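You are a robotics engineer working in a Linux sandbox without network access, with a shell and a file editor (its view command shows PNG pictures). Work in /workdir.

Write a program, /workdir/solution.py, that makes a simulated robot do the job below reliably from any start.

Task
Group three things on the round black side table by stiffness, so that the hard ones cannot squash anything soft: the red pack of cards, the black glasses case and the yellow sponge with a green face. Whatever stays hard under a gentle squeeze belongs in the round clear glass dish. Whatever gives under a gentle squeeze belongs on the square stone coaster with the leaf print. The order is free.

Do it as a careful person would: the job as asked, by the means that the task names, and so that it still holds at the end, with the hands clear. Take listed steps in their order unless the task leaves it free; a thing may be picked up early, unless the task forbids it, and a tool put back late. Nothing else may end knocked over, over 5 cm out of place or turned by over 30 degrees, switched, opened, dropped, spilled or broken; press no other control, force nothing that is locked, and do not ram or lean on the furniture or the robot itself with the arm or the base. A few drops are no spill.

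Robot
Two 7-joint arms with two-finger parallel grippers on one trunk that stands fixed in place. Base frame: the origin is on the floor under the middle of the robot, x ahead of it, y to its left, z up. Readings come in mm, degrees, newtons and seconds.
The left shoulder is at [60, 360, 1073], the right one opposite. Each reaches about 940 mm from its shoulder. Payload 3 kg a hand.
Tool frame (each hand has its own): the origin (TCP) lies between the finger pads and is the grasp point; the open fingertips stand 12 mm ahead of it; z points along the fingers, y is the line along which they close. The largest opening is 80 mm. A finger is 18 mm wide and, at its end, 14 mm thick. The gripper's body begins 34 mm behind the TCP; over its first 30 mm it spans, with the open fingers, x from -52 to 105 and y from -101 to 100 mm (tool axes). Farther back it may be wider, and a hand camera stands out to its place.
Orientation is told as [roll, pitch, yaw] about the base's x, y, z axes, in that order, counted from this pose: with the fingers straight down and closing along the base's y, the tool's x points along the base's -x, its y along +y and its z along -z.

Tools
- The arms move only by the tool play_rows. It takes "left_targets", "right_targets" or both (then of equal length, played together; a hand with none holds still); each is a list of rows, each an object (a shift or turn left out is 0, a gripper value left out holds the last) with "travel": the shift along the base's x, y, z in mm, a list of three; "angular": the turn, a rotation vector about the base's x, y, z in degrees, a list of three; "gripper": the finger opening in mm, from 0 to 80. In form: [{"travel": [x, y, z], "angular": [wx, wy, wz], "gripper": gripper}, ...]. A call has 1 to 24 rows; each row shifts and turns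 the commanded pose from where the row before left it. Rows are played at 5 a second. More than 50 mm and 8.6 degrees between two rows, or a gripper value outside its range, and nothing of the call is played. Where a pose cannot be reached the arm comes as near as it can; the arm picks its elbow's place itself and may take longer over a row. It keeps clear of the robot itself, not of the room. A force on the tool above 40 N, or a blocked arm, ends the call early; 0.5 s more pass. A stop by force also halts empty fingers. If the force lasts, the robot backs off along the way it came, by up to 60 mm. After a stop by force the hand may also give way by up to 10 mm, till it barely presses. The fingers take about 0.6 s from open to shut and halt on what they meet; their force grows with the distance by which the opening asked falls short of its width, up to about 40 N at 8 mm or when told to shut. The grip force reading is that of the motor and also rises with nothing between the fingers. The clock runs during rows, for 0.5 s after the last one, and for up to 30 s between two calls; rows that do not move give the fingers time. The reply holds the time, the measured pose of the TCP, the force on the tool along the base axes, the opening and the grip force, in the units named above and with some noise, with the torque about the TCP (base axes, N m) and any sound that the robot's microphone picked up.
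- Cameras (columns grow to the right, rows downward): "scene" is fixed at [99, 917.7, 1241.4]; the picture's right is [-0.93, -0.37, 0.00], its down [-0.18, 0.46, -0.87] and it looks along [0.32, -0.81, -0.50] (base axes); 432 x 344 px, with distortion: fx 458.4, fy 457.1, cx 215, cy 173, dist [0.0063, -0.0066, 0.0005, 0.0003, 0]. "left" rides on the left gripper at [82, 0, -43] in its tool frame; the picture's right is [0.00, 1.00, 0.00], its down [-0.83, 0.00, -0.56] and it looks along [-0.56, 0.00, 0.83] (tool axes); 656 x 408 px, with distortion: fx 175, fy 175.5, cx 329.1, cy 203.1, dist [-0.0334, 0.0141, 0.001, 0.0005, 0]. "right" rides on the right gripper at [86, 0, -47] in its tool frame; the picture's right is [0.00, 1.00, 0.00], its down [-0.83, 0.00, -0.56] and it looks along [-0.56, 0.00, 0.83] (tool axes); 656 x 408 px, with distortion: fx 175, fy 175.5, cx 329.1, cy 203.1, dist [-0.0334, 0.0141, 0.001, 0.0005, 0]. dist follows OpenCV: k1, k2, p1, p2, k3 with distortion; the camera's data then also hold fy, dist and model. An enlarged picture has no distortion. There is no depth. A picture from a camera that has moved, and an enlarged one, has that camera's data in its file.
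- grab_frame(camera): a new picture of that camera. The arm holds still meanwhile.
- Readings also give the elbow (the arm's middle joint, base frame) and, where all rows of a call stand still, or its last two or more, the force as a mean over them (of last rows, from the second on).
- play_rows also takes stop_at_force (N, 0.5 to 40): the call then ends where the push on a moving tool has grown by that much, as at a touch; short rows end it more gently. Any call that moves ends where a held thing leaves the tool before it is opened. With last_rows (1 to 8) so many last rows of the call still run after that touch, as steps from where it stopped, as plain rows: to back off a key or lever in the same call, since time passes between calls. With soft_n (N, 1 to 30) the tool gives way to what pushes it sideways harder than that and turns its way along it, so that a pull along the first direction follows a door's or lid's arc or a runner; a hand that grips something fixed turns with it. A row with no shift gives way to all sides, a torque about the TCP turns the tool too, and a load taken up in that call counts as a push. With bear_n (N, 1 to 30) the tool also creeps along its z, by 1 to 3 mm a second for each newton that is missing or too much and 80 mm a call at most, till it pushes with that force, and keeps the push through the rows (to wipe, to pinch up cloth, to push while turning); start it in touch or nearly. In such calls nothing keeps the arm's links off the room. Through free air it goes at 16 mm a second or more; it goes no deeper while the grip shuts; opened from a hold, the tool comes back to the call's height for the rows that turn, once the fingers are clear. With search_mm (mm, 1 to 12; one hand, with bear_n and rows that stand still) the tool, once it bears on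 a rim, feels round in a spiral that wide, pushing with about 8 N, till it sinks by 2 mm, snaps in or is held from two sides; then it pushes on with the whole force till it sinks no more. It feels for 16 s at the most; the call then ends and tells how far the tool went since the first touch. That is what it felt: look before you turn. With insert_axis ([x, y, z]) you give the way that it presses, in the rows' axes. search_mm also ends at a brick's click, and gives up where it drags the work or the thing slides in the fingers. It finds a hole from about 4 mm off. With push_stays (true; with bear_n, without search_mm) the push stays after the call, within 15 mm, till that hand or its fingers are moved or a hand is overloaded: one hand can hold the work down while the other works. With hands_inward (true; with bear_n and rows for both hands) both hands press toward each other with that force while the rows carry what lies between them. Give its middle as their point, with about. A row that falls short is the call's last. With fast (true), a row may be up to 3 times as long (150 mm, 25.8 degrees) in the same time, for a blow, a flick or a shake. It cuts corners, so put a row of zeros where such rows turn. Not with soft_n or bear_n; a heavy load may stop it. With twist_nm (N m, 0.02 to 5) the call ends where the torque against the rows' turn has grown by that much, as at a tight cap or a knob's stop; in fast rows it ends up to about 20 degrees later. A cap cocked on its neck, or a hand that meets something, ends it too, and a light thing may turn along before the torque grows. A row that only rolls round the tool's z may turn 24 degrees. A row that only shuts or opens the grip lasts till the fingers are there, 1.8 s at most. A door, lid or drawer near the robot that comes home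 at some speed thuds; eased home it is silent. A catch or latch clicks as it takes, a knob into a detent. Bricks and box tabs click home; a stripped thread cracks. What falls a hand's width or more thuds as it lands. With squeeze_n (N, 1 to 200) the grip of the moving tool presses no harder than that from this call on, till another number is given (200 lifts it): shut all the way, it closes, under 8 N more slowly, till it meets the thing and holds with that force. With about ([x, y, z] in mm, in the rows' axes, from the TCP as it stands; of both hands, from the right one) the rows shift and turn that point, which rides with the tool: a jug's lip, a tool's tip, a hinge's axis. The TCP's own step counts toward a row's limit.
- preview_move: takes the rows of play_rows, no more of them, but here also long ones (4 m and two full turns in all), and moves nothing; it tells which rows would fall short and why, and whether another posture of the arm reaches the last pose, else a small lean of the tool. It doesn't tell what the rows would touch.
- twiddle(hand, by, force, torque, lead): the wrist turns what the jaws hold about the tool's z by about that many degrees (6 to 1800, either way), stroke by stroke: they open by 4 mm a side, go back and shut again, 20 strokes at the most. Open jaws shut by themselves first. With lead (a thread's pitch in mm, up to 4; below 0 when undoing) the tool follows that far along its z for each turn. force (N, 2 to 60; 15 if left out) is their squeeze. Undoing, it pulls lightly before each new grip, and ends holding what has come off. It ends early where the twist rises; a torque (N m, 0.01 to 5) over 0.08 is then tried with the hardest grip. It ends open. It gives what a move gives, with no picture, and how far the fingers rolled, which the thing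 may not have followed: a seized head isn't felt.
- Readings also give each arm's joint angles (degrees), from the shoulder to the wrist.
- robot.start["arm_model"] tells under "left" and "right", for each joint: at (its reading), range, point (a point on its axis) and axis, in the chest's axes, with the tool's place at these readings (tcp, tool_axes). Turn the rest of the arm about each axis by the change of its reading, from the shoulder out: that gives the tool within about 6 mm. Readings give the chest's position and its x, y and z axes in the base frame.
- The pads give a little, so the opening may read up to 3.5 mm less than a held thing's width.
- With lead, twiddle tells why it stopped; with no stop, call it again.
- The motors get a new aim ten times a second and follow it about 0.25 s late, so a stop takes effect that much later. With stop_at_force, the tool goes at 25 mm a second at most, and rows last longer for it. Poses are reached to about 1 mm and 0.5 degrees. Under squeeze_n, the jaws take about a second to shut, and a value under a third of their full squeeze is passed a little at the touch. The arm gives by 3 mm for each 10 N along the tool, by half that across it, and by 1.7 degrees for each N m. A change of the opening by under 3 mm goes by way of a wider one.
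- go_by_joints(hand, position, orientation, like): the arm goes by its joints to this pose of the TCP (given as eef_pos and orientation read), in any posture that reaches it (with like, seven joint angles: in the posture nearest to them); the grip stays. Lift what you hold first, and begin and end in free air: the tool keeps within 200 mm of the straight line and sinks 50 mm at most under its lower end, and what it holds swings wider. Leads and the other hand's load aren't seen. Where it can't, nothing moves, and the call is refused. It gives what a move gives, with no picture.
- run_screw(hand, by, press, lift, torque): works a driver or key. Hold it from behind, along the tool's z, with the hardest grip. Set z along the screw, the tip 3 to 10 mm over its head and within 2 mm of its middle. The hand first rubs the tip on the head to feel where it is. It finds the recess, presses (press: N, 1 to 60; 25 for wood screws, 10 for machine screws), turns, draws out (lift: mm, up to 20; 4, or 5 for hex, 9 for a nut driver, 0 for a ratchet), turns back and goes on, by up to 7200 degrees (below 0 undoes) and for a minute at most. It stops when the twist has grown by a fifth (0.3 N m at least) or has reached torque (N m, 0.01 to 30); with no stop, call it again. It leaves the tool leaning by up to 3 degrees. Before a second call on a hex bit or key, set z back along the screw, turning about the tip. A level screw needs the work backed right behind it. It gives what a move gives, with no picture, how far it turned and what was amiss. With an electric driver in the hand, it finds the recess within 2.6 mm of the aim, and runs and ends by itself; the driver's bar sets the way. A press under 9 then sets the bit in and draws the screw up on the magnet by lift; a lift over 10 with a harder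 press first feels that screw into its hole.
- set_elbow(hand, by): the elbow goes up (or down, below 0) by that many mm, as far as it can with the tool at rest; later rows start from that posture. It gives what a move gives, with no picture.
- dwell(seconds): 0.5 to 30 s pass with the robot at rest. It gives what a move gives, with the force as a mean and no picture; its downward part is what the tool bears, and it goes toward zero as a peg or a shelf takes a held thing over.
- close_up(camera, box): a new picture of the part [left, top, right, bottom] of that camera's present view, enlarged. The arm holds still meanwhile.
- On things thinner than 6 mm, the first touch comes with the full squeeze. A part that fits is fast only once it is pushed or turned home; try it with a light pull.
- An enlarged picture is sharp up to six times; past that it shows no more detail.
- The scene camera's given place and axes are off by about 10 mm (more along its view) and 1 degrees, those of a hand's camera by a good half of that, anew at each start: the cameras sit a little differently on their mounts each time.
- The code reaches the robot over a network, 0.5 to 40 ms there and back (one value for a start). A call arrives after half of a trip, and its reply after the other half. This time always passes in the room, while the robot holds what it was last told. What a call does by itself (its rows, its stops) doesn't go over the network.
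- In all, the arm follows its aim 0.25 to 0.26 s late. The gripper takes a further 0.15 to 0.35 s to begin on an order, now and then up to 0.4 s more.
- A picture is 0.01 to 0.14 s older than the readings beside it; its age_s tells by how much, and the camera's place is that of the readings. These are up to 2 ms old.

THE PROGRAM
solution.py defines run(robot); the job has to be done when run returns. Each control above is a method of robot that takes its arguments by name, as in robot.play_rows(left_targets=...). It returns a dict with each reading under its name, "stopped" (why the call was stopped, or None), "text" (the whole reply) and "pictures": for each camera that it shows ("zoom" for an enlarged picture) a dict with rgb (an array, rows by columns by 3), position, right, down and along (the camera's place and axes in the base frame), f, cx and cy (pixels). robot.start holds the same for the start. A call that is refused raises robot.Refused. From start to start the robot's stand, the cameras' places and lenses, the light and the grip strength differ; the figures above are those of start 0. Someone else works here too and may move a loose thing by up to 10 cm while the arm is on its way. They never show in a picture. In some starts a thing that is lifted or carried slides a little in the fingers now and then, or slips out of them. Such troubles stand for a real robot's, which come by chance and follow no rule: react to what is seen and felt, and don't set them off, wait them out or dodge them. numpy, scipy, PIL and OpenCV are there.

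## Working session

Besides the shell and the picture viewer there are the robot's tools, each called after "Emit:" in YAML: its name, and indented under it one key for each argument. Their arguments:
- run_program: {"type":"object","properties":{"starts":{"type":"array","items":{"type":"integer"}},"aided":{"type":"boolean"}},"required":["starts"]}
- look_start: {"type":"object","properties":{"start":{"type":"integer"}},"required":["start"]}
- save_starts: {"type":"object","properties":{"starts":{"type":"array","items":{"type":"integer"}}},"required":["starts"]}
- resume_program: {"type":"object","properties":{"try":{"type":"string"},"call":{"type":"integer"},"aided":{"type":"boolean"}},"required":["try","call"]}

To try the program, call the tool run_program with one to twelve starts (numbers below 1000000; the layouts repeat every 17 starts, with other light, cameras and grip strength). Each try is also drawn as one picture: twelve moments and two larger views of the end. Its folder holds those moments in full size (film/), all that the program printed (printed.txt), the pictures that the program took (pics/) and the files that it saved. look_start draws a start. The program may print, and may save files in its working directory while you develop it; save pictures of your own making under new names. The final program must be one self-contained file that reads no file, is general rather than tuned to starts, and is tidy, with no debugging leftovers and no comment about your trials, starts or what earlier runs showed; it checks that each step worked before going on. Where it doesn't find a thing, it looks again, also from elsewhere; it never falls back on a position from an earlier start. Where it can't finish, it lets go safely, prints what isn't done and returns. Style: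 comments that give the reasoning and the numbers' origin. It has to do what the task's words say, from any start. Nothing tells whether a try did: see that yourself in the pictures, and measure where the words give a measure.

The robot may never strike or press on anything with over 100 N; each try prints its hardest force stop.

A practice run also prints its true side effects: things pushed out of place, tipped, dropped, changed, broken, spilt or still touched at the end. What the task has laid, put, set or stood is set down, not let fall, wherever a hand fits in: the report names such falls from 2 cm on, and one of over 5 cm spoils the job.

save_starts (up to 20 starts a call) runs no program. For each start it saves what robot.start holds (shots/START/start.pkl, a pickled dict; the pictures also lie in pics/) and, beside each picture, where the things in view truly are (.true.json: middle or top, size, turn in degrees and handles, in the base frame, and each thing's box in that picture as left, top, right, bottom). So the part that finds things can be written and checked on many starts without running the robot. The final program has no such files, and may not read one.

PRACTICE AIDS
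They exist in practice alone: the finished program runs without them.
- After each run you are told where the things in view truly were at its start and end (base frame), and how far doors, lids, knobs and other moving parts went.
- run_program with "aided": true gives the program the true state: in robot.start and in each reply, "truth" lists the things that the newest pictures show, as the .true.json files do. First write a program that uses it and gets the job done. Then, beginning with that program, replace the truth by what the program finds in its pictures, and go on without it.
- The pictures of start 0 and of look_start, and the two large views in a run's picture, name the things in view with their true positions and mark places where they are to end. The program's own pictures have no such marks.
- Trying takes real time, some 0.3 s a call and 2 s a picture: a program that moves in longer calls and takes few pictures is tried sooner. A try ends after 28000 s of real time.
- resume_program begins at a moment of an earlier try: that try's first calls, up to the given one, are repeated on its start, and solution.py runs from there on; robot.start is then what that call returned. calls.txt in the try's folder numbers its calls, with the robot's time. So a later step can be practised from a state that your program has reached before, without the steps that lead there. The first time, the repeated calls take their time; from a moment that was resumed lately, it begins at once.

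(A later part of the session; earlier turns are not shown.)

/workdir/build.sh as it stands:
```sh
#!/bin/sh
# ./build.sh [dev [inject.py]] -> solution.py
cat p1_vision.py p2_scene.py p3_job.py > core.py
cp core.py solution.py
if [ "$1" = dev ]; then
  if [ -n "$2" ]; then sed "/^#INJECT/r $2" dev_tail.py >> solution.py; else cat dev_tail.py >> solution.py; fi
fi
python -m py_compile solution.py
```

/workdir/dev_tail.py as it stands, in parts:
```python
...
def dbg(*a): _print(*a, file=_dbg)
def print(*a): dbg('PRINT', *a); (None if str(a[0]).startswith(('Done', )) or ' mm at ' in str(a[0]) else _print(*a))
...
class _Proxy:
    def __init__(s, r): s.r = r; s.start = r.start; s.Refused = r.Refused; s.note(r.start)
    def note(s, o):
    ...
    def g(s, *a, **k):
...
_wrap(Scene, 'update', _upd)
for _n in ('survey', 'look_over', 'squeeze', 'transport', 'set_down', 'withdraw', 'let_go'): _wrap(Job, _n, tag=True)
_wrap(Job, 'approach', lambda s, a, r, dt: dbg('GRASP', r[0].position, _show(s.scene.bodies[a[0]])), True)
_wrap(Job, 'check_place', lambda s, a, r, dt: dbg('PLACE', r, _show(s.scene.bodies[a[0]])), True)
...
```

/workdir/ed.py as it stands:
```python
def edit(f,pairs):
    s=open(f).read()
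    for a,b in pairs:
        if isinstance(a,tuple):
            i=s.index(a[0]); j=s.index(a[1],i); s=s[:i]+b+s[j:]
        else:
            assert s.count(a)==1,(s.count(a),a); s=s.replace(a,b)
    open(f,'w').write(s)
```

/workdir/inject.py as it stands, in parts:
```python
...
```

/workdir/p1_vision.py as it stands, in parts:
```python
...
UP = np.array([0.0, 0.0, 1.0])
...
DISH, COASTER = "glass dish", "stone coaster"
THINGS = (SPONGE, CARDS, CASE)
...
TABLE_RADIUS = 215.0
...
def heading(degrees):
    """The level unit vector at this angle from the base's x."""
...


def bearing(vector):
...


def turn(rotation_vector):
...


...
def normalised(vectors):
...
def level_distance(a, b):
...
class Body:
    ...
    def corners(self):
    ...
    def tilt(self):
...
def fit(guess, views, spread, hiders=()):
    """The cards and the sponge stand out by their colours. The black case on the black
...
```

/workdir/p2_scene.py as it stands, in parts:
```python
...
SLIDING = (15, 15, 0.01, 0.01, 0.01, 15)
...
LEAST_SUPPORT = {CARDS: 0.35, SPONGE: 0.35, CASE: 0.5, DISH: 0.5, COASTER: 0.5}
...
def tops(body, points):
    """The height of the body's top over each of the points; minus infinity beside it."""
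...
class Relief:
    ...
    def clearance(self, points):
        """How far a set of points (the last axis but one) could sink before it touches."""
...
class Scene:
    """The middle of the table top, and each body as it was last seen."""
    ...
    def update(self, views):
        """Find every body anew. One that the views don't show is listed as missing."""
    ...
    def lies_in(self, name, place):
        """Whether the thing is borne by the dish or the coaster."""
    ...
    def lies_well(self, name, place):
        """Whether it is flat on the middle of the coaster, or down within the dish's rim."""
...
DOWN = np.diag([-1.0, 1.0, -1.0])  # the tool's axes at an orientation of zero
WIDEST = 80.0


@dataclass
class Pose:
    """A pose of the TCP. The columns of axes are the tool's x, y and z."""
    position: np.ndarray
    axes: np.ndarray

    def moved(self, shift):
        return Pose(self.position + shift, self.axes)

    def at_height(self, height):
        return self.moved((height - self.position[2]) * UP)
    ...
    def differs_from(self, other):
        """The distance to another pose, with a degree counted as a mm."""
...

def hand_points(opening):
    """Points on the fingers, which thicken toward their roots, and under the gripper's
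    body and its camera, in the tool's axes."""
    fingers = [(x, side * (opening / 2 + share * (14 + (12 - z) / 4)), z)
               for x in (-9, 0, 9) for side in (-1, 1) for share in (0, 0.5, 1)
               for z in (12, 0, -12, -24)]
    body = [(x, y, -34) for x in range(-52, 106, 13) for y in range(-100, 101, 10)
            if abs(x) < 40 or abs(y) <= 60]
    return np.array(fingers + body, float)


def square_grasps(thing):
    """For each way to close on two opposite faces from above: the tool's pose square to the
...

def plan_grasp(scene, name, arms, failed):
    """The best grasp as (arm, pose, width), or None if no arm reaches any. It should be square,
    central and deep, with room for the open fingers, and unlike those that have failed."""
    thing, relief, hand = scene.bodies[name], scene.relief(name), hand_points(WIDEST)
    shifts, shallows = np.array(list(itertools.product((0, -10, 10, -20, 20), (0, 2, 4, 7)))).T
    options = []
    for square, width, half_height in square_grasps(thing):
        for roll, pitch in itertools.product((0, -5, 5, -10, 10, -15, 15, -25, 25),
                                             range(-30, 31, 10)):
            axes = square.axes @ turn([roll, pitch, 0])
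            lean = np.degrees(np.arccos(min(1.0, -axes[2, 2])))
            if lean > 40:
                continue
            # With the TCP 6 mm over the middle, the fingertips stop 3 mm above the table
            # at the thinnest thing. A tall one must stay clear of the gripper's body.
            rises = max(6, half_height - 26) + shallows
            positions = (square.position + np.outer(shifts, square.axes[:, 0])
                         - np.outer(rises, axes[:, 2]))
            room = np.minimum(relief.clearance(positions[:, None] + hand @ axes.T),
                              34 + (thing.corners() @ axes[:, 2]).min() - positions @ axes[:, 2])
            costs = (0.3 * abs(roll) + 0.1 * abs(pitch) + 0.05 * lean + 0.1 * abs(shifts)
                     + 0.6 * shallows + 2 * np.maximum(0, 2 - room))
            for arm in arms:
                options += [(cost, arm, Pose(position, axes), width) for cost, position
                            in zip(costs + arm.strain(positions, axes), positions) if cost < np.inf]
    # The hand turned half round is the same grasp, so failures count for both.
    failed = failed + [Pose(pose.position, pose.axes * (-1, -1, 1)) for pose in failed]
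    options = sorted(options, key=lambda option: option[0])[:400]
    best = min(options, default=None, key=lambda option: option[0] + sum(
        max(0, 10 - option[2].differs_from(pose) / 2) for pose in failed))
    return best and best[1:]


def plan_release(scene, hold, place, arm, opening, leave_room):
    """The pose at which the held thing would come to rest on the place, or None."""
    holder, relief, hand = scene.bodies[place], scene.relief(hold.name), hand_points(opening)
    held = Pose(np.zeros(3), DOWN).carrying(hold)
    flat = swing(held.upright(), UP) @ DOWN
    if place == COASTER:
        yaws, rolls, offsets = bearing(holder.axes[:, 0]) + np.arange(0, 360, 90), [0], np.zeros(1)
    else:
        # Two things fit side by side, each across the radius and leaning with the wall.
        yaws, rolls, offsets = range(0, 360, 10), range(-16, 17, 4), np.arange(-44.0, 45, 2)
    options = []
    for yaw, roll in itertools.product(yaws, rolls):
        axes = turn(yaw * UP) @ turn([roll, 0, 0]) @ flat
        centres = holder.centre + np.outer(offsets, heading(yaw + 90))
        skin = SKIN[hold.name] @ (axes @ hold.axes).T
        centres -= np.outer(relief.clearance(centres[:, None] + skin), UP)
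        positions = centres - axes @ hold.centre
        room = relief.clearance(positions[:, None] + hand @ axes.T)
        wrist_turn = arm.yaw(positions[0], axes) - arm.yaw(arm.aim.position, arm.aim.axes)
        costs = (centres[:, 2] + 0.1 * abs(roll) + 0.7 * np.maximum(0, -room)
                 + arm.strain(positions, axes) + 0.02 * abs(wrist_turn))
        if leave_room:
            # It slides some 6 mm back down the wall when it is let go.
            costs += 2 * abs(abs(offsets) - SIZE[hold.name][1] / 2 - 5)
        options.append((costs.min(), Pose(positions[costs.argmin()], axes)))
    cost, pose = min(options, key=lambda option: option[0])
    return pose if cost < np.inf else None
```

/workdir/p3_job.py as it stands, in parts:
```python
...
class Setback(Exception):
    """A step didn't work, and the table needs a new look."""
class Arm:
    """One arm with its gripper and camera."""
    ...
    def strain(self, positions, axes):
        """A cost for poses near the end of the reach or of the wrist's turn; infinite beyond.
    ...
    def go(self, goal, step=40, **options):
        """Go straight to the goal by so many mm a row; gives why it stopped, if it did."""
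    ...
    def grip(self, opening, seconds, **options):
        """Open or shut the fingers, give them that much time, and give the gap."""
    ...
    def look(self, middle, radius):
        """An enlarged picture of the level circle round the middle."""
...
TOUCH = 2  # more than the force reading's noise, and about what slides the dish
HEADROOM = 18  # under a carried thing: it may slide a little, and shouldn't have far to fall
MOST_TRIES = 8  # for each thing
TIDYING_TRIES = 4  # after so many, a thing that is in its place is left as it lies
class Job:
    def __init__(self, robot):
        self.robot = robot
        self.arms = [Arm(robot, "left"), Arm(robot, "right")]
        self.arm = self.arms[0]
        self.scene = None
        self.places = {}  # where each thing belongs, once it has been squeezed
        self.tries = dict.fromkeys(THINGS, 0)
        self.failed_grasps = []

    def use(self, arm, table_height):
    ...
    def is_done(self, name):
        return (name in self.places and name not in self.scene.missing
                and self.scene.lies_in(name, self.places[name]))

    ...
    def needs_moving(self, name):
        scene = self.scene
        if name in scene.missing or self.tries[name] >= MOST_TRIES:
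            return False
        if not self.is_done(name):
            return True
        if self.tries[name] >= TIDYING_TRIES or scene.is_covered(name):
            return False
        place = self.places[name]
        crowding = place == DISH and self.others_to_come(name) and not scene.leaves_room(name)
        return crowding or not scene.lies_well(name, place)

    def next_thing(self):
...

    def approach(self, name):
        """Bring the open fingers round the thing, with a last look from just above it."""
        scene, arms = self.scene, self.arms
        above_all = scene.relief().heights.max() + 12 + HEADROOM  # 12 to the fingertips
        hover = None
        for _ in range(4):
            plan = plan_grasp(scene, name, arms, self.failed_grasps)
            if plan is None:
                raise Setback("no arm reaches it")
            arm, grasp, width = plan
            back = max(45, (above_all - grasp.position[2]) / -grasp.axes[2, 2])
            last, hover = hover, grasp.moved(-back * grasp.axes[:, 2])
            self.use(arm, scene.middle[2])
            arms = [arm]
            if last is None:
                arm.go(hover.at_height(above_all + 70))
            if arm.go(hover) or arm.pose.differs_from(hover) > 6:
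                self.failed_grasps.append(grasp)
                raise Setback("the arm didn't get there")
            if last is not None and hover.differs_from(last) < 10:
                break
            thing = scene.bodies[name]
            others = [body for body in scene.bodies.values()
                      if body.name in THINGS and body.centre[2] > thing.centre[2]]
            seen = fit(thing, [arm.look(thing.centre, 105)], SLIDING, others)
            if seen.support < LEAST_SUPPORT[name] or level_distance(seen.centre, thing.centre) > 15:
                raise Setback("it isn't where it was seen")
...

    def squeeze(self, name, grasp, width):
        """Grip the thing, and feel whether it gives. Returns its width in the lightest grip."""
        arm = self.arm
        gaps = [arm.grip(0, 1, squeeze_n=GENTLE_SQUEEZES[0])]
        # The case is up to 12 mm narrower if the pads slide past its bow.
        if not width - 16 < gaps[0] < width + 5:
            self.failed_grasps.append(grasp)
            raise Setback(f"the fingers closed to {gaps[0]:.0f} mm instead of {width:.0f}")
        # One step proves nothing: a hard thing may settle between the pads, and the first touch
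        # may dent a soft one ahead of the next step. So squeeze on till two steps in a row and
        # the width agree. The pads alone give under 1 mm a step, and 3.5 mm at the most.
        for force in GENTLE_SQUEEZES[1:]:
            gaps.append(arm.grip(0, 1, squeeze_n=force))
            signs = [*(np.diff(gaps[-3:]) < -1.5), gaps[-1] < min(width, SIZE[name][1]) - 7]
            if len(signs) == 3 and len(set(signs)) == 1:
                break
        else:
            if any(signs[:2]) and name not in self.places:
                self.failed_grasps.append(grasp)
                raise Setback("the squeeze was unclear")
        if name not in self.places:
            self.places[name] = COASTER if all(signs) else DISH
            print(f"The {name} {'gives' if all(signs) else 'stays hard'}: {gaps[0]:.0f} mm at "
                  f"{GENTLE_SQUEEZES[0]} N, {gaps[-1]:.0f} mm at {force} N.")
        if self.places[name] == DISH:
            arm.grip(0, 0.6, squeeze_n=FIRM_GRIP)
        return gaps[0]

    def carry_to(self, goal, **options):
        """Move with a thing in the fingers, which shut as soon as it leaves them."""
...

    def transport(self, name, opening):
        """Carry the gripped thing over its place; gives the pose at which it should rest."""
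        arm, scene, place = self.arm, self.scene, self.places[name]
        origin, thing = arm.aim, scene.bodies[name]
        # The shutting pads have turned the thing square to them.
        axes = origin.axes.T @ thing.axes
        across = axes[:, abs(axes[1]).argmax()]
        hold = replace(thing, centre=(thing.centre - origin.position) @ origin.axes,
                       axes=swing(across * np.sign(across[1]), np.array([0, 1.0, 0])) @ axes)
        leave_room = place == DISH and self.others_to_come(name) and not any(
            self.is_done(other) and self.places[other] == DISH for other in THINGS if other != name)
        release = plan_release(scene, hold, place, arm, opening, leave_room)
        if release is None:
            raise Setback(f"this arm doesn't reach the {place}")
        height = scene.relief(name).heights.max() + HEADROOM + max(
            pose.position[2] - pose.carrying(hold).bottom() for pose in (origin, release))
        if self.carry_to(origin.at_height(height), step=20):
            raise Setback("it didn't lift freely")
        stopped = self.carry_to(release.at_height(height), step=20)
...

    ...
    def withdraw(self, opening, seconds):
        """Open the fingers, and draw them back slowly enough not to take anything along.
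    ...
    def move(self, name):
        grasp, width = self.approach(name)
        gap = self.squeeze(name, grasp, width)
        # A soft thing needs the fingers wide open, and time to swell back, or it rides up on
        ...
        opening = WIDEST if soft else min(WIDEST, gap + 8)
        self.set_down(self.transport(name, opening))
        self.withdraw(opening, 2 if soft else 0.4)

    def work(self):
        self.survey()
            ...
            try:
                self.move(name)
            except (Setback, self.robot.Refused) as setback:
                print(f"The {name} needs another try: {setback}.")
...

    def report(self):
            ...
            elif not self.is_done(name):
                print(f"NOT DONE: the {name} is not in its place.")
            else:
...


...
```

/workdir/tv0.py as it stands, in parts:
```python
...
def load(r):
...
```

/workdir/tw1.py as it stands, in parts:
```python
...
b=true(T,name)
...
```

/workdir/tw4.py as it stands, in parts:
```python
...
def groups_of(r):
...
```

```bash
cd /workdir && export OMP_NUM_THREADS=1
python - <<'E'
from ed import edit
edit('p2_scene.py',[
("WIDEST = 80.0\n","WIDEST = 80.0\nPUSHING_GAP = 24.0  # two fingertips this far apart push a thing without turning it\n"),
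('''def hand_points(opening):''','''@dataclass
class Grasp:
    """A sound grasp has room for the open fingers, and gets their tips under the thing's middle."""
    arm: "Arm"
    pose: Pose
    width: float
    sound: bool


def hand_points(opening):'''),
(("def plan_grasp(","def plan_release("),'''def plan_grasp(scene, name, arms, failed):
    """The best grasp, or None if no arm reaches any. It should be sound, square, central
    and deep, and unlike those that have failed."""
    thing, relief, hand = scene.bodies[name], scene.relief(name), hand_points(WIDEST)
    options = []
    for square, width, half_height in square_grasps(thing):
        # A finger may pass as near as 3 mm to the thing, to keep off what lies beside it.
        spare = np.clip((WIDEST - width) / 2 - 3, 0, 8)
        shifts, sides, shallows = np.array(list(itertools.product(
            (0, -10, 10, -20, 20), {0, -spare, spare}, (0, 2, 4, 7)))).T
        for roll, pitch in itertools.product((0, -5, 5, -10, 10, -15, 15, -25, 25),
                                             range(-30, 31, 10)):
            axes = square.axes @ turn([roll, pitch, 0])
            lean = np.degrees(np.arccos(min(1.0, -axes[2, 2])))
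            if lean > 40:
                continue
            # With the TCP 6 mm over the middle, the fingertips stop 3 mm above the table
            # at the thinnest thing. A tall one must stay clear of the gripper's body.
            rises = max(6, half_height - 26) + shallows
            positions = (square.position + np.outer(shifts, square.axes[:, 0])
                         + np.outer(sides, axes[:, 1]) - np.outer(rises, axes[:, 2]))
            room = np.minimum(relief.clearance(positions[:, None] + hand @ axes.T),
                              34 + (thing.corners() @ axes[:, 2]).min() - positions @ axes[:, 2])
            sound = (room > -1) & (shallows <= 4) & (abs(roll) <= 15)
            costs = (0.3 * abs(roll) + 0.1 * abs(pitch) + 0.05 * lean + 0.1 * abs(shifts)
                     + 0.3 * abs(sides) + 0.6 * shallows + 2 * np.maximum(0, 2 - room) + 20 * ~sound)
            for arm in arms:
                totals = costs + arm.strain(positions, axes)
                options += [(totals[i], Grasp(arm, Pose(positions[i], axes), width, sound[i]))
                            for i in np.argsort(totals)[:10] if totals[i] < np.inf]

    # The hand turned half round is the same grasp, so failures count for both.
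    failed = failed + [Pose(pose.position, pose.axes * (-1, -1, 1)) for pose in failed]
    options = [(cost + sum(max(0, 10 - grasp.pose.differs_from(pose) / 2) for pose in failed), grasp)
               for cost, grasp in sorted(options, key=lambda option: option[0])[:400]]
    return cheapest(options)


def plan_push(scene, name, arms):
    """A straight push over the table to where the fingers will fit round the thing,
    as (arm, start, end), or None."""
    thing, others, everything = scene.bodies[name], scene.relief(name), scene.relief()
    skin, options = thing.skin(), []
    level_axis = thing.axes[:, int(abs(thing.axes[2, 0]) > 0.7)]
    for angle, length in itertools.product(bearing(level_axis) + np.arange(0, 360, 90),
                                           (30, 50, 70, 90)):
        way = heading(angle)
        moved = replace(thing, centre=thing.centre + length * way)
        room = max((others.clearance(square.position + 6 * UP
                                     + hand_points(WIDEST + 8) @ square.axes.T)
                    for square, _, _ in square_grasps(moved)))
        # It must end clear of the others, and as far from the table's edge as things lay at first.
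        off_middle = level_distance(moved.centre, scene.middle)
        if room < 0 or others.clearance(moved.skin()) < -4 or off_middle > TABLE_RADIUS - 65:
            continue
        rear = skin[skin @ way < (skin @ way).min() + 5].mean(0)
        for yaw, pitch in itertools.product((angle, angle + 180), (0, -15, 15, -30, 30)):
            axes = turn(yaw * UP) @ turn([0, pitch, 0]) @ DOWN
            hand = hand_points(PUSHING_GAP) @ axes.T
            # The fingers are 18 mm wide. They start 9 mm behind it, and go as low as they can.
            path = rear + np.outer(np.linspace(-18, length - 9, 8), way)
            path -= (min(everything.clearance(path[0] + hand),
                         others.clearance(path[:, None] + hand).min()) - 4) * UP
            if path[0, 2] + hand[:, 2].min() < rear[2]:
                options += [(0.1 * (length + abs(pitch) + off_middle) + arm.strain(path, axes).max(),
                             (arm, Pose(path[0], axes), Pose(path[-1], axes))) for arm in arms]
    return cheapest(options)


'''),
('''def hand_points(opening):''','''def cheapest(options):
    """Of pairs of a cost and a plan, the plan that costs least; None if there is no feasible one."""
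    cost, plan = min(options, default=(np.inf, None), key=lambda option: option[0])
    return plan if cost < np.inf else None


def hand_points(opening):'''),
('''    cost, pose = min(options, key=lambda option: option[0])
    return pose if cost < np.inf else None''','''    return cheapest(options)'''),
])
edit('p3_job.py',[
('''        return crowding or not scene.lies_well(name, place)
''','''        if not crowding and scene.lies_well(name, place):
            return False
        # Tidiness isn't worth the risk of a drop.
        grasp = plan_grasp(scene, name, self.arms, self.failed_grasps)
        return grasp is not None and grasp.sound
'''),
(("    def approach(self","    def squeeze("),'''    def above_all(self):
        """The height of the TCP at which the fingertips, 12 mm ahead, pass over everything."""
        return self.scene.relief().heights.max() + 12 + HEADROOM

    def push_clear(self, name):
        """If the thing lies too close to another for a sound grasp, or two grasps have failed
        where it lies, slide it to a free part of the table. Tells whether that was tried."""
        scene = self.scene
        grasp = plan_grasp(scene, name, self.arms, self.failed_grasps)
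        failures = [pose for pose in self.failed_grasps
                    if level_distance(pose.position, scene.bodies[name].centre) < 35]
        if scene.lies_in(name, DISH) or (grasp and grasp.sound and len(failures) < 2):
            return False
        plan = plan_push(scene, name, self.arms)
        if plan is None:
            return False
        print(f"The {name} lies too tight to grip: sliding it clear.")
        arm, start, end = plan
        self.use(arm, scene.middle[2])
        arm.go(start.at_height(self.above_all() + 70))
        arm.grip(PUSHING_GAP, 0.6)
        arm.go(start.at_height(self.above_all()))
        if not arm.go(start, stop_at_force=2 * TOUCH):
            arm.go(end, step=5, stop_at_force=4 * TOUCH)
            arm.go(arm.aim.moved(10 * normalised(start.position - end.position)))
        arm.go(arm.aim.at_height(self.above_all() + 30), step=15)
        arm.grip(WIDEST, 0.6)
        return True

    def approach(self, name):
        """Bring the open fingers round the thing, with a last look from just above it."""
        scene, arms, hover = self.scene, self.arms, None
        for _ in range(4):
            grasp = plan_grasp(scene, name, arms, self.failed_grasps)
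            if grasp is None:
                raise Setback("no arm reaches it")
            arm, pose, arms = grasp.arm, grasp.pose, [grasp.arm]
            back = max(45, (self.above_all() - pose.position[2]) / -pose.axes[2, 2])
            last, hover = hover, pose.moved(-back * pose.axes[:, 2])
            self.use(arm, scene.middle[2])
            if last is None:
                arm.go(hover.at_height(self.above_all() + 70))
            if arm.go(hover) or arm.pose.differs_from(hover) > 6:
                raise self.failed(grasp, "the arm didn't get there")
            if last is not None and hover.differs_from(last) < 10:
                break
            thing = scene.bodies[name]
            others = [body for body in scene.bodies.values()
                      if body.name in THINGS and body.centre[2] > thing.centre[2]]
            seen = fit(thing, [arm.look(thing.centre, 105)], SLIDING, others)
            if seen.support < LEAST_SUPPORT[name] or level_distance(seen.centre, thing.centre) > 15:
                raise Setback("it isn't where it was seen")
            scene.bodies[name] = seen
        if arm.go(pose, stop_at_force=2 * TOUCH):
            if np.linalg.norm(arm.pose.position - pose.position) > 4:
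                raise self.failed(grasp, "the fingers met something on the way down")
            arm.go(arm.aim.moved(-2 * pose.axes[:, 2]))  # so that they don't drag as they shut
        return grasp

    def failed(self, grasp, why):
        """Remember not to try that grasp again, and give the setback."""
        self.failed_grasps.append(grasp.pose)
        return Setback(why)

'''),
('''    def squeeze(self, name, grasp, width):''','''    def squeeze(self, name, grasp):'''),
('''        arm = self.arm
        gaps = [arm.grip''','''        arm, width = self.arm, grasp.width
        gaps = [arm.grip'''),
('''            self.failed_grasps.append(grasp)
            raise Setback(f"the fingers closed to {gaps[0]:.0f} mm instead of {width:.0f}")''',
'''            raise self.failed(grasp, f"the fingers closed to {gaps[0]:.0f} mm, not {width:.0f}")'''),
('''                self.failed_grasps.append(grasp)
                raise Setback("the squeeze was unclear")''','''                raise self.failed(grasp, "the squeeze was unclear")'''),
('''    def transport(self, name, opening):''','''    def try_hold(self, name, grasp):
        """Take the thing's weight before lifting it high: a hard thing that is
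        held too near its top creeps out of the fingers, and the gap shrinks."""
        arm, gap = self.arm, self.arm.gap
        stopped = arm.go(arm.aim.moved(12 * UP), step=6)
        if stopped or arm.gap < (gap - 3 if self.places[name] == DISH else 0.6 * gap):
            raise self.failed(grasp, "the grip didn't hold")

    def transport(self, name, grasp, opening):'''),
('''        if self.carry_to(origin.at_height(height), step=20):
            raise Setback("it didn't lift freely")''','''        self.try_hold(name, grasp)
        if self.carry_to(origin.at_height(height), step=20):
            raise Setback("it didn't lift freely")'''),
('''        grasp, width = self.approach(name)
        gap = self.squeeze(name, grasp, width)''','''        grasp = self.approach(name)
        gap = self.squeeze(name, grasp)'''),
("self.transport(name, opening))","self.transport(name, grasp, opening))"),
('''                self.move(name)
''','''                if not self.push_clear(name):
                    self.move(name)
'''),
("MOST_TRIES = 8  #","MOST_TRIES = 10  #"),
])
edit('dev_tail.py',[("dbg('GRASP', r[0].position,","dbg('GRASP', r.pose.position, r.sound,"),("'withdraw', 'let_go')","'withdraw', 'let_go', 'push_clear')")])
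E
./build.sh dev; cat > tw6.py <<'E'
from tw4 import *
import types
r=sys.argv[1]; st,log=pickle.load(open(r+'/log.pkl','rb')); rb=types.SimpleNamespace(start=st); arms=[Arm(rb,'left'),Arm(rb,'right')]
G=groups_of(r); sc=Scene(G[0][0],np.array(G[0][1][DISH]['centre'])+[30,-60,-22.])
for V,T in G[:int(sys.argv[2])]:
    sc.update(V)
    for n in sys.argv[3:] or THINGS:
        t0=time.time(); g=plan_grasp(sc,n,arms,[]); b=sc.bodies[n]; p=plan_push(sc,n,arms)
        print(n,b.centre,'%.0f'%b.tilt(),g and (g.arm.side,((g.pose.position-b.centre)@b.axes).round().tolist(),bool(g.sound)),'push',p and (p[0].side,p[1].position.round().tolist(),p[2].position.round().tolist()),'%.1fs'%(time.time()-t0))
E
python tw6.py runs/010_start29 1;python tw6.py runs/010_start29 7 "glasses case"; grep -n "look_over" runs/010_start29/dbg.txt | sed -n 13,18p | cut -c1-80
```

```text
sponge [542.7  93.4 560.8] 0 ('left', [-0.0, 0.0, 6.0], True) push None 0.3s
pack of cards [653.9 -94.9 546.6] 0 ('right', [0.0, -0.0, 6.0], True) push None 0.3s
glasses case [717.2  31.6 557.3] 0 ('left', [0.0, 7.0, 6.0], True) push None 0.2s
glasses case [717.2  31.6 557.3] 0 ('left', [0.0, 7.0, 6.0], True) push None 0.2s
glasses case [717.   31.2 557.3] 0 ('left', [0.0, 7.0, 6.0], True) push None 0.2s
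glasses case [717.1  32.3 557.3] 0 ('left', [0.0, 7.0, 6.0], True) push ('right', [692.0, -61.0, 559.0], [702.0, -23.0, 559.0]) 0.2s
glasses case [732.9  12.3 554.5] 1 ('right', [-22.0, 6.0, -6.0], True) push None 0.2s
glasses case [661.2  53.5 558.8] 3 ('left', [20.0, 9.0, -13.0], False) push None 0.2s
glasses case [680.5  47.7 557.3] 2 ('left', [2.0, 8.0, -13.0], False) push ('left', [701.0, 142.0, 561.0], [684.0, 65.0, 561.0]) 0.2s
glasses case [680.5  47.8 557.3] 0 ('left', [-0.0, 7.0, -13.0], False) push ('left', [702.0, 142.0, 561.0], [684.0, 65.0, 561.0]) 0.2s
130:  118 look_over r [650.8  -5.7 763.1] [16.  8. 44.] gap 79.8 F [-0.3, 0.2, -
157:  139 look_over l [602.3 129.8 750.9] [-19.  20.  34.] gap 80.1 F [-0.5, -0.
158:  141 look_over l [540.9  52.5 770.5] [-12.  -3.  38.] gap 80.1 F [0.7, -0.7
159:  143 look_over l [649.   -1.1 764.8] [16.  8. 44.] gap 80.1 F [0.7, -0.4, 0
177:  156 look_over l [602.5 129.8 751.8] [-19.  20.  34.] gap 80.1 F [-0.5, 0.9
178:  158 look_over l [541.   52.2 770.9] [-12.  -3.  39.] gap 80.1 F [-0.3, 0.5
```

```bash
cd /workdir && export OMP_NUM_THREADS=1 && cp p2_scene.py v/p2_sidepush.py && cp p3_job.py v/p3_sidepush.py && python - <<'E'
from ed import edit
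edit('p2_scene.py',[
("PUSHING_GAP = 24.0  # two fingertips this far apart push a thing without turning it\n","SLIDING_GAP = 30.0  # two fingertips this far apart slide a thing without turning it\n"),
(("def plan_push(","def plan_release("),'''def plan_slide(scene, name, arms):
    """How to slide the thing, by two fingertips on its top, to where the fingers will fit
    round it: (arm, pose at the touch, shift), or None."""
    thing, others = scene.bodies[name], scene.relief(name)
    skin, lengthwise = thing.skin(), thing.axes[:, int(abs(thing.axes[2, 0]) > 0.7)]
    lengthwise = lengthwise * np.sign(lengthwise[2] or 1)
    shifts = []

    def overlap(shift):
        return (others.clearance(skin[:, None] + shift) < -4).mean()

    for angle, length in itertools.product(range(0, 360, 15), (25, 40, 55, 70, 90)):
        shift = length * heading(angle)
        room = max(others.clearance(square.position + shift + 6 * UP
                                    + hand_points(WIDEST + 8) @ square.axes.T)
                   for square, _, _ in square_grasps(thing))
        # It may end as near to the table's edge as things lay at first, and
        # on the way it must not get further in among the others.
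        off_middle = level_distance(thing.centre + shift, scene.middle)
        if (room > 0 and off_middle < TABLE_RADIUS - 60 and overlap(shift) == 0
                and overlap(shift / 3) <= overlap(0) + 0.01):
            shifts.append((length + off_middle, shift))
    shift = cheapest(shifts)
    if shift is None:
        return None
    touch = thing.centre + (tops(thing, thing.centre[None])[0] + 12 - thing.centre[2]) * UP
    options = []
    for y, pitch in itertools.product((lengthwise, -lengthwise), (0, -10, 10, -20, 20, -30, 30)):
        x = normalised(np.cross(y, -UP))
        axes = np.column_stack([x, y, np.cross(x, y)]) @ turn([0, pitch, 0])
        if others.clearance(touch + hand_points(SLIDING_GAP) @ axes.T) > -1:
            options += [(0.1 * abs(pitch) + arm.strain(np.array([touch, touch + shift]), axes).max(),
                         (arm, Pose(touch, axes), shift)) for arm in arms]
    return cheapest(options)


''')])
edit('p2_scene.py',[("    lengthwise = lengthwise * np.sign(lengthwise[2] or 1)\n","")])
edit('p3_job.py',[
(("        plan = plan_push(","    def approach("),'''        plan = plan_slide(scene, name, self.arms)
        if plan is None:
            return False
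        print(f"The {name} lies too tight to grip: sliding it clear.")
        arm, touch, shift = plan
        self.use(arm, scene.middle[2])
        arm.go(touch.at_height(self.above_all() + 70))
        arm.grip(SLIDING_GAP, 0.6)
        arm.go(touch.at_height(self.above_all()))
        # The rubber pads hold better than the table does, so a light press is enough.
        if arm.go(touch.moved(-10 * UP), step=4, stop_at_force=TOUCH):
            arm.go(arm.aim.moved(shift), step=4, bear_n=2 * TOUCH)
            arm.aim = arm.pose
        arm.go(arm.aim.at_height(self.above_all() + 30), step=10)
        arm.grip(WIDEST, 0.6)
        return True

'''),("def push_clear","def slide_clear"),("self.push_clear(","self.slide_clear(")])
edit('dev_tail.py',[("push_clear","slide_clear")])
E
./build.sh dev; sed -i 's/plan_push/plan_slide/; s/p\[2\].position.round/p[2].round/' tw6.py; python tw6.py runs/010_start29 7 "glasses case" | tail -4; sed -n 108,114p runs/010_start29/calls.txt | cut -c1-100
```

```text
glasses case [732.9  12.3 554.5] 1 ('right', [-22.0, 6.0, -6.0], True) push ('left', [733.0, 12.0, 586.0], [-25.0, 0.0, 0.0]) 0.2s
glasses case [661.2  53.5 558.8] 3 ('left', [20.0, 9.0, -13.0], False) push ('left', [661.0, 53.0, 591.0], [14.0, -53.0, 0.0]) 0.2s
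glasses case [680.5  47.7 557.3] 2 ('left', [2.0, 8.0, -13.0], False) push ('left', [681.0, 48.0, 589.0], [22.0, -13.0, 0.0]) 0.2s
glasses case [680.5  47.8 557.3] 0 ('left', [-0.0, 7.0, -13.0], False) push ('left', [680.0, 48.0, 589.0], [22.0, -13.0, 0.0]) 0.2s
108 199.8 s play_rows
109 201.3 s play_rows
110 202.4 s play_rows
111 203.5 s play_rows
112 205.0 s play_rows
113 205.9 s play_rows
114 208.3 s play_rows
```

Emit:
resume_program:
  try: "runs/010_start29"
  call: 114
  aided: true

```text
start 29: the program crashed; ended at 208 s after 0 calls; force stops 0; side effects: glasses case was dropped, not set down; glasses case was let fall 7 cm into its place; picture: runs/011_start29/film.png
truly, at the start (base frame, mm): sponge middle [544.0, 94.0, 557.0]; stone coaster middle [535.0, -76.0, 540.0], turned -163.0 degrees; pack of cards middle [654.0, -95.0, 544.0], turned -45.0 degrees; glass dish middle [544.0, 94.0, 557.0], turned -160.0 degrees; glasses case middle [718.0, 32.0, 555.0], turned -105.0 degrees
truly, at the end (base frame, mm): sponge middle [537.0, -76.0, 561.0]; stone coaster middle [535.0, -76.0, 540.0], turned -163.0 degrees; pack of cards middle [517.0, 115.0, 556.0], turned -41.0 degrees; glass dish middle [543.0, 94.0, 557.0], turned -160.0 degrees; glasses case middle [661.0, 53.0, 555.0], turned -99.0 degrees; right side table middle [572.0, 36.0, 267.0], turned -135.0 degrees; lattice cushion middle [1029.0, 140.0, 617.0]
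Traceback (most recent call last):
  File "solution.py", line 1386, in run
    try: _run(_Proxy(robot))
         ~~~~^^^^^^^^^^^^^^^
  File "solution.py", line 1328, in run
    job = Job(robot)
  File "solution.py", line 1020, in __init__
    self.arms = [Arm(robot, "left"), Arm(robot, "right")]
                 ~~~^^^^^^^^^^^^^^^
  File "solution.py", line 900, in __init__
    view = View(robot.start["pictures"][side], side)
                ~~~~~~~~~~~~~~~~~~~~~~~^^^^^^
KeyError: 'left'
```

```bash
cd /workdir && python - <<'E'
from ed import edit
edit('dev_tail.py',[("s.Refused = r.Refused; s.note(r.start)","""s.Refused = r.Refused; s.note(r.start); s.fill()
    def fill(s):
        for c in ('left', 'right', 'scene'):
            if c not in s.start['pictures']: s.start['pictures'][c] = s.r.grab_frame(camera=c)['pictures'][c]""")])
E
printf 'def run(robot):\n    robot.dwell(seconds=1)\n' > solution.py
```

```text
(no output)
```

Emit:
resume_program:
  try: "runs/010_start29"
  call: 88
  aided: true

```text
start 29: the program ran to its end; ended at 163 s after 1 calls; force stops 0; side effects: glasses case was let fall 5 cm into its place; picture: runs/012_start29/film.png
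truly, at the start (base frame, mm): sponge middle [544.0, 94.0, 557.0]; stone coaster middle [535.0, -76.0, 540.0], turned -163.0 degrees; pack of cards middle [654.0, -95.0, 544.0], turned -45.0 degrees; glass dish middle [544.0, 94.0, 557.0], turned -160.0 degrees; glasses case middle [718.0, 32.0, 555.0], turned -105.0 degrees
truly, at the end (base frame, mm): sponge middle [537.0, -76.0, 561.0]; stone coaster middle [535.0, -76.0, 540.0], turned -163.0 degrees; pack of cards middle [517.0, 115.0, 556.0], turned -41.0 degrees; glass dish middle [543.0, 94.0, 557.0], turned -160.0 degrees; glasses case middle [732.0, 13.0, 555.0], turned -118.0 degrees; right side table middle [572.0, 36.0, 267.0], turned -135.0 degrees; lattice cushion middle [1029.0, 140.0, 617.0]
```

Emit:
resume_program:
  try: "runs/009_start23"
  call: 107
  aided: true

```text
start 23: the program ran to its end; ended at 193 s after 1 calls; force stops 0; side effects: glasses case was let fall 2 cm into its place; picture: runs/013_start23/film.png
truly, at the start (base frame, mm): sponge middle [473.0, 94.0, 557.0]; stone coaster middle [465.0, -76.0, 540.0], turned -163.0 degrees; pack of cards middle [583.0, -95.0, 544.0], turned -45.0 degrees; glass dish middle [473.0, 94.0, 557.0], turned -160.0 degrees; glasses case middle [647.0, 32.0, 555.0], turned -105.0 degrees; lattice cushion middle [959.0, 140.0, 617.0]; plain lumbar cushion middle [997.0, 26.0, 844.0]
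truly, at the end (base frame, mm): sponge middle [470.0, -74.0, 561.0]; stone coaster middle [465.0, -76.0, 540.0], turned -163.0 degrees; pack of cards middle [497.0, 81.0, 555.0], turned -29.0 degrees; glass dish middle [471.0, 96.0, 557.0], turned -160.0 degrees; glasses case middle [640.0, 39.0, 555.0], turned -107.0 degrees; lattice cushion middle [959.0, 140.0, 617.0]; right side table middle [501.0, 36.0, 267.0], turned -135.0 degrees; plain lumbar cushion middle [997.0, 26.0, 844.0]; right teal chair middle [931.0, 203.0, 477.0], turned -154.0 degrees
```

Emit:
resume_program:
  try: "runs/009_start25"
  call: 106
  aided: true

```text
start 25: the program ran to its end; ended at 189 s after 1 calls; force stops 0; side effects: glasses case was dropped, not set down; glasses case was let fall 5 cm into its place; picture: runs/014_start25/film.png
truly, at the start (base frame, mm): sponge middle [544.0, 94.0, 557.0]; stone coaster middle [535.0, -76.0, 540.0], turned -163.0 degrees; pack of cards middle [654.0, -95.0, 544.0], turned -45.0 degrees; glass dish middle [544.0, 94.0, 557.0], turned -160.0 degrees; glasses case middle [718.0, 32.0, 555.0], turned -105.0 degrees
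truly, at the end (base frame, mm): sponge middle [534.0, -76.0, 561.0]; stone coaster middle [535.0, -76.0, 540.0], turned -163.0 degrees; pack of cards middle [519.0, 114.0, 556.0], turned -42.0 degrees; glass dish middle [543.0, 94.0, 557.0], turned -160.0 degrees; glasses case middle [667.0, 48.0, 562.0], turned -108.0 degrees; right side table middle [572.0, 36.0, 267.0], turned -135.0 degrees
```

```bash
cd /workdir && ./build.sh dev
```

```text
(no output)
```

```bash
cd /workdir
python - <<'E'
from ed import edit
edit('p3_job.py',[
('''        self.tries = dict.fromkeys(THINGS, 0)
''','''        self.set_in_place = set()  # a thing that has merely fallen into its place isn't done
        self.tries = dict.fromkeys(THINGS, 0)
'''),
("return (name in self.places and name not in self.scene.missing","return (name in self.set_in_place and name not in self.scene.missing"),
("        if scene.lies_in(name, DISH) or (grasp and grasp.sound and len(failures) < 2):","        if grasp and grasp.sound and len(failures) < 2:"),
('''        self.try_hold(name, grasp)
''','''        self.try_hold(name, grasp)
        self.set_in_place.discard(name)
'''),
('''        self.withdraw(opening, 2 if soft else 0.4)
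''','''        self.withdraw(opening, 2 if soft else 0.4)
        self.set_in_place.add(name)
'''),
('''is not in its place.")''','''has not been set down in its place.")'''),
])
E
./build.sh dev
```

```text
(no output)
```

Emit:
resume_program:
  try: "runs/010_start29"
  call: 114
  aided: true

```text
start 29: the program ran to its end; ended at 552 s after 194 calls; force stops 0; side effects: none; picture: runs/015_start29/film.png
truly, at the start (base frame, mm): sponge middle [544.0, 94.0, 557.0]; stone coaster middle [535.0, -76.0, 540.0], turned -163.0 degrees; pack of cards middle [654.0, -95.0, 544.0], turned -45.0 degrees; glass dish middle [544.0, 94.0, 557.0], turned -160.0 degrees; glasses case middle [718.0, 32.0, 555.0], turned -105.0 degrees
truly, at the end (base frame, mm): sponge middle [535.0, -76.0, 561.0]; stone coaster middle [535.0, -76.0, 540.0], turned -163.0 degrees; pack of cards middle [521.0, 90.0, 555.0], turned 3.0 degrees; glass dish middle [550.0, 91.0, 557.0], turned -158.0 degrees; glasses case middle [580.0, 94.0, 572.0], turned -84.0 degrees
The pack of cards needs another try: it slipped out of the fingers.
The glasses case needs another try: the grip didn't hold.
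The glasses case lies too tight to grip: sliding it clear.
The glasses case needs another try: the grip didn't hold.
```

```bash
cd /workdir && cat > sh.sh <<'E'
#!/bin/sh
# sh.sh RUN [from-pattern]: condensed log
awk -v p="${2:-UPDATE}" '$0~p{f=1} f' runs/$1/dbg.txt | grep -v -e " look_over " -e " survey " -e "coaster \[" -e " withdraw " -e UPDATE -e " let_go " -e "${3:-zzz}" | sed 's/stopped in row \([0-9]*\) ([a-z]* hand): /STOP /; s/glasses case/case/; s/pack of cards/cards/; s/  */ /g; s/ t [0-9.]*//' | cut -c1-135
E
chmod +x sh.sh; ./sh.sh 015_start29 "slide_clear|approach glasses" "sponge \[" | head -90
```

```text
 97 approach case r [ 430.3 -358.9 854.4] [-0. 0. -0.] gap 79.5 F [0.5, 0.0, 0.7] 
 98 approach case l [687.6 72.1 687.1] [-15. -12. -97.] gap 79.7 F [-0.1, 0.9, -0.5] 
 99 approach case l [688.2 72.4 616.6] [-15. -12. -96.] gap 79.7 F [0.4, 0.1, -0.3] 
 101 approach case l [685.9 63.1 616.4] [-15. -12. -98.] gap 79.7 F [-0.6, 0.2, -0.6] 
 103 approach case l [689.6 82.4 618. ] [-16. -21. -94.] gap 79.7 F [-0.7, 0.1, -0.3] 
 105 approach case l [690.3 76.3 616.9] [-15. -12. -99.] gap 79.7 F [-0.2, -0.1, 0.4] 
 107 approach case l [676.2 70. 571.4] [-15. -12. -99.] gap 79.7 F [-0.2, 1.0, 0.6] 
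GRASP [676.5 69.7 571. ] False case [662.2 49.1 562. ] yaw -100 tilt 25 sup 0.66 ERR [ 1.2 -3.9 7. ] true yaw -99.0 tilt 165
 108 squeeze case l [675.7 70. 571.8] [-16. -12. -99.] gap 76.5 F [-2.5, 1.1, 2.1] 2 
 109 squeeze case l [676.3 69. 572.5] [-16. -12. -99.] gap 69.4 F [-2.5, 1.1, 3.0] 5 
 110 squeeze case l [676.7 69.2 572.6] [-16. -12. -99.] gap 68.5 F [-2.8, 1.0, 5.4] 8 
 111 squeeze case l [676.8 69.1 572.7] [-15. -12. -99.] gap 68.5 F [-1.9, 1.2, 5.5] 11 
PRINT The case stays hard: 76 mm at 2 N, 68 mm at 11 N.
 112 squeeze case l [676.9 69.1 573.9] [-15. -12. -99.] gap 65.7 F [-3.4, 0.1, 6.3] 25 
 113 transport case l [678.8 69.2 586.8] [-15. -12. -99.] gap 40.6 F [1.5, -0.5, 1.5] 
PRINT The case needs another try: the grip didn't hold.
 cards [520.2 89.8 557.7] yaw 93 tilt 9 sup 0.74 ERR [-0.8 -0.2 2.7] true yaw 3.0 tilt 8
 case [683.3 45. 557.8] yaw 80 tilt 1 sup 0.86 ERR [-0.7 -0. 2.8] true yaw -101.0 tilt 179
 glass dish [550. 90.2 583.4] yaw -6 tilt 0 sup 0.71 ERR [-0. -0.8 4.4] true yaw -159.0 tilt 0
PRINT The case lies too tight to grip: sliding it clear.
 127 slide_clear case l [682.8 44.4 683.3] [ 1. -10. -10.] gap 80.2 F [0.1, -0.1, -0.3] 
 128 slide_clear case l [682.5 44.5 684.2] [ 1. -10. -10.] gap 30.3 F [0.6, -0.1, 0.5] 
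 129 slide_clear case l [683.6 45.4 613.4] [ 1. -10. -10.] gap 30.3 F [0.3, 0.4, 1.0] 
 130 slide_clear case l [684. 44.2 588. ] [ 1. -10. -10.] gap 30.3 F [0.2, 1.5, 0.2] STOP the force on the tool changed by as much as w
 131 slide_clear case l [694.7 6.4 586.5] [ 1. -10. -10.] gap 30.5 F [0.5, 0.7, 2.9] 
 132 slide_clear case l [694.6 6. 642.4] [ 1. -10. -10.] gap 30.6 F [0.5, 0.0, 0.3] 
 133 slide_clear case l [694.6 6.1 642.3] [ 1. -10. -10.] gap 79.7 F [-0.2, 0.1, -0.3] 
 cards [520.1 89.8 557.7] yaw 93 tilt 9 sup 0.72 ERR [-0.9 -0.2 2.7] true yaw 3.0 tilt 8
 case [696.1 9.8 556.9] yaw 80 tilt 26 sup 0.92 ERR [-0.9 -0.2 1.9] true yaw -101.0 tilt 165
 glass dish [549.6 90.2 583.4] yaw -4 tilt 0 sup 0.69 ERR [-0.4 -0.8 4.4] true yaw -159.0 tilt 0
 140 approach case l [692.6 11.4 683.7] [ 10. -0. -100.] gap 79.7 F [-0.1, -0.3, -0.5] 
 141 approach case l [692.3 11.6 613.2] [ 11. -0. -100.] gap 79.7 F [-0.1, 0.7, -0.5] 
 143 approach case l [684.8 -9.5 613. ] [ 11. -0. -102.] gap 79.7 F [0.3, 0.3, -0.2] 
 145 approach case l [686. -8.6 614.3] [ 11. -0. -102.] gap 79.7 F [-0.3, -0.1, 0.3] 
 146 approach case l [694. -11.4 570. ] [ 11. -0. -102.] gap 79.7 F [0.4, -0.4, 0.3] 
GRASP [693.5 -11.6 569.6] True case [694. 8.7 556.9] yaw 78 tilt 26 sup 0.92 ERR [-3. -1.3 1.9] true yaw -101.0 tilt 165
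 147 squeeze case l [694.1 -11.7 571.3] [ 10. -1. -102.] gap 58.5 F [-0.8, 0.3, 3.5] 2 
 148 squeeze case l [694.1 -11.8 571.2] [ 11. -1. -102.] gap 58.5 F [-1.5, 0.4, 3.4] 5 
 149 squeeze case l [694.2 -11.8 571.2] [ 11. -1. -102.] gap 58.5 F [-1.4, -0.1, 2.4] 8 
 150 squeeze case l [694.1 -11.6 570.9] [ 11. -1. -102.] gap 56.7 F [-0.4, -0.7, 2.8] 25 
 151 transport case l [694.5 -12.8 582.3] [ 11. -1. -102.] gap 33.6 F [-1.5, -0.7, 4.9] STOP the held thing left the tool; the commande
PRINT The case needs another try: the grip didn't hold.
 cards [520.2 90.1 557.7] yaw 93 tilt 9 sup 0.74 ERR [-0.8 0.1 2.7] true yaw 3.0 tilt 8
 case [720.9 9.8 555.3] yaw 84 tilt 2 sup 0.89 ERR [-0.1 0.8 0.3] true yaw -97.0 tilt 179
 glass dish [550. 90.5 583.4] yaw -6 tilt 0 sup 0.67 ERR [-0. -0.5 4.4] true yaw -159.0 tilt 0
 164 approach case l [430.6 360.4 854.5] [-0. 0. 0.] gap 80.3 F [0.3, 0.6, -0.8] 
 165 approach case r [718.1 -33. 684.7] [ -5. -22. 84.] gap 79.5 F [-0.3, -0.8, 0.7] 
 166 approach case r [717.2 -33.7 613.4] [ -4. -22. 84.] gap 79.5 F [0.0, -0.6, 0.2] 
 168 approach case r [718. -32. 613.2] [ -4. -22. 84.] gap 79.5 F [0.4, 0.4, -0.1] 
 169 approach case r [723.2 -11.2 560. ] [ -4. -22. 84.] gap 79.5 F [0.6, -0.3, 0.2] 
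GRASP [724.2 -11.7 560.2] True case [721.2 11.1 555.3] yaw 83 tilt 2 sup 0.89 ERR [0.2 2.1 0.3] true yaw -97.0 tilt 179
 170 squeeze case r [723.5 -11.3 560.5] [ -5. -22. 84.] gap 63.6 F [-1.3, 0.2, 1.7] 2 STOP the held thing left the tool; the commanded 
 171 squeeze case r [723.4 -11.3 560.5] [ -5. -22. 84.] gap 63.5 F [0.1, 0.5, 0.7] 2 
 172 squeeze case r [723.4 -11.3 560.5] [ -5. -22. 84.] gap 63.4 F [-0.6, 0.0, 0.2] 5 
 173 squeeze case r [723.4 -11.3 560.5] [ -5. -22. 84.] gap 63.4 F [-0.9, 0.3, -0.6] 8 
 174 squeeze case r [723.2 -11.3 560.5] [ -5. -22. 84.] gap 61.4 F [0.7, 0.5, -0.1] 25 
 175 transport case r [722.8 -12. 572.3] [ -5. -22. 84.] gap 61.4 F [0.9, -0.7, -0.9] 
 176 transport case r [723.4 -11. 629.1] [ -5. -22. 84.] gap 61.4 F [-0.4, 0.4, -1.2] 
 177 transport case r [586.9 75.2 628.3] [ 0. -20. 100.] gap 60.8 F [-1.0, 0.4, -1.0] 
PLACE True glass dish [550. 90.5 583.4] yaw -6 tilt 0 sup 0.67 ERR [-0. -0.5 4.4] true yaw -159.0 tilt 0
 179 set_down r [587.3 75.5 583.3] [ 0. -20. 100.] gap 60.8 F [-0.2, -0.1, -0.1] STOP the force on the tool changed by as much as was a
TOUCH early -0.4 planned [587. 75.1 583.7]
 cards [520.6 90.7 557.7] yaw 93 tilt 9 sup 0.78 ERR [-0.4 0.7 2.7] true yaw 3.0 tilt 8
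 case [580.6 96.1 571.3] yaw 96 tilt 6 sup 0.89 ERR [ 0.6 2.1 -0.7] true yaw -84.0 tilt 175
 glass dish [550.4 90.5 583.4] yaw -6 tilt 0 sup 0.60 ERR [ 0.4 -0.5 4.4] true yaw -158.0 tilt 0
PRINT Done: the sponge rests in its place, the stone coaster.
PRINT Done: the cards rests in its place, the glass dish.
PRINT Done: the case rests in its place, the glass dish.
```

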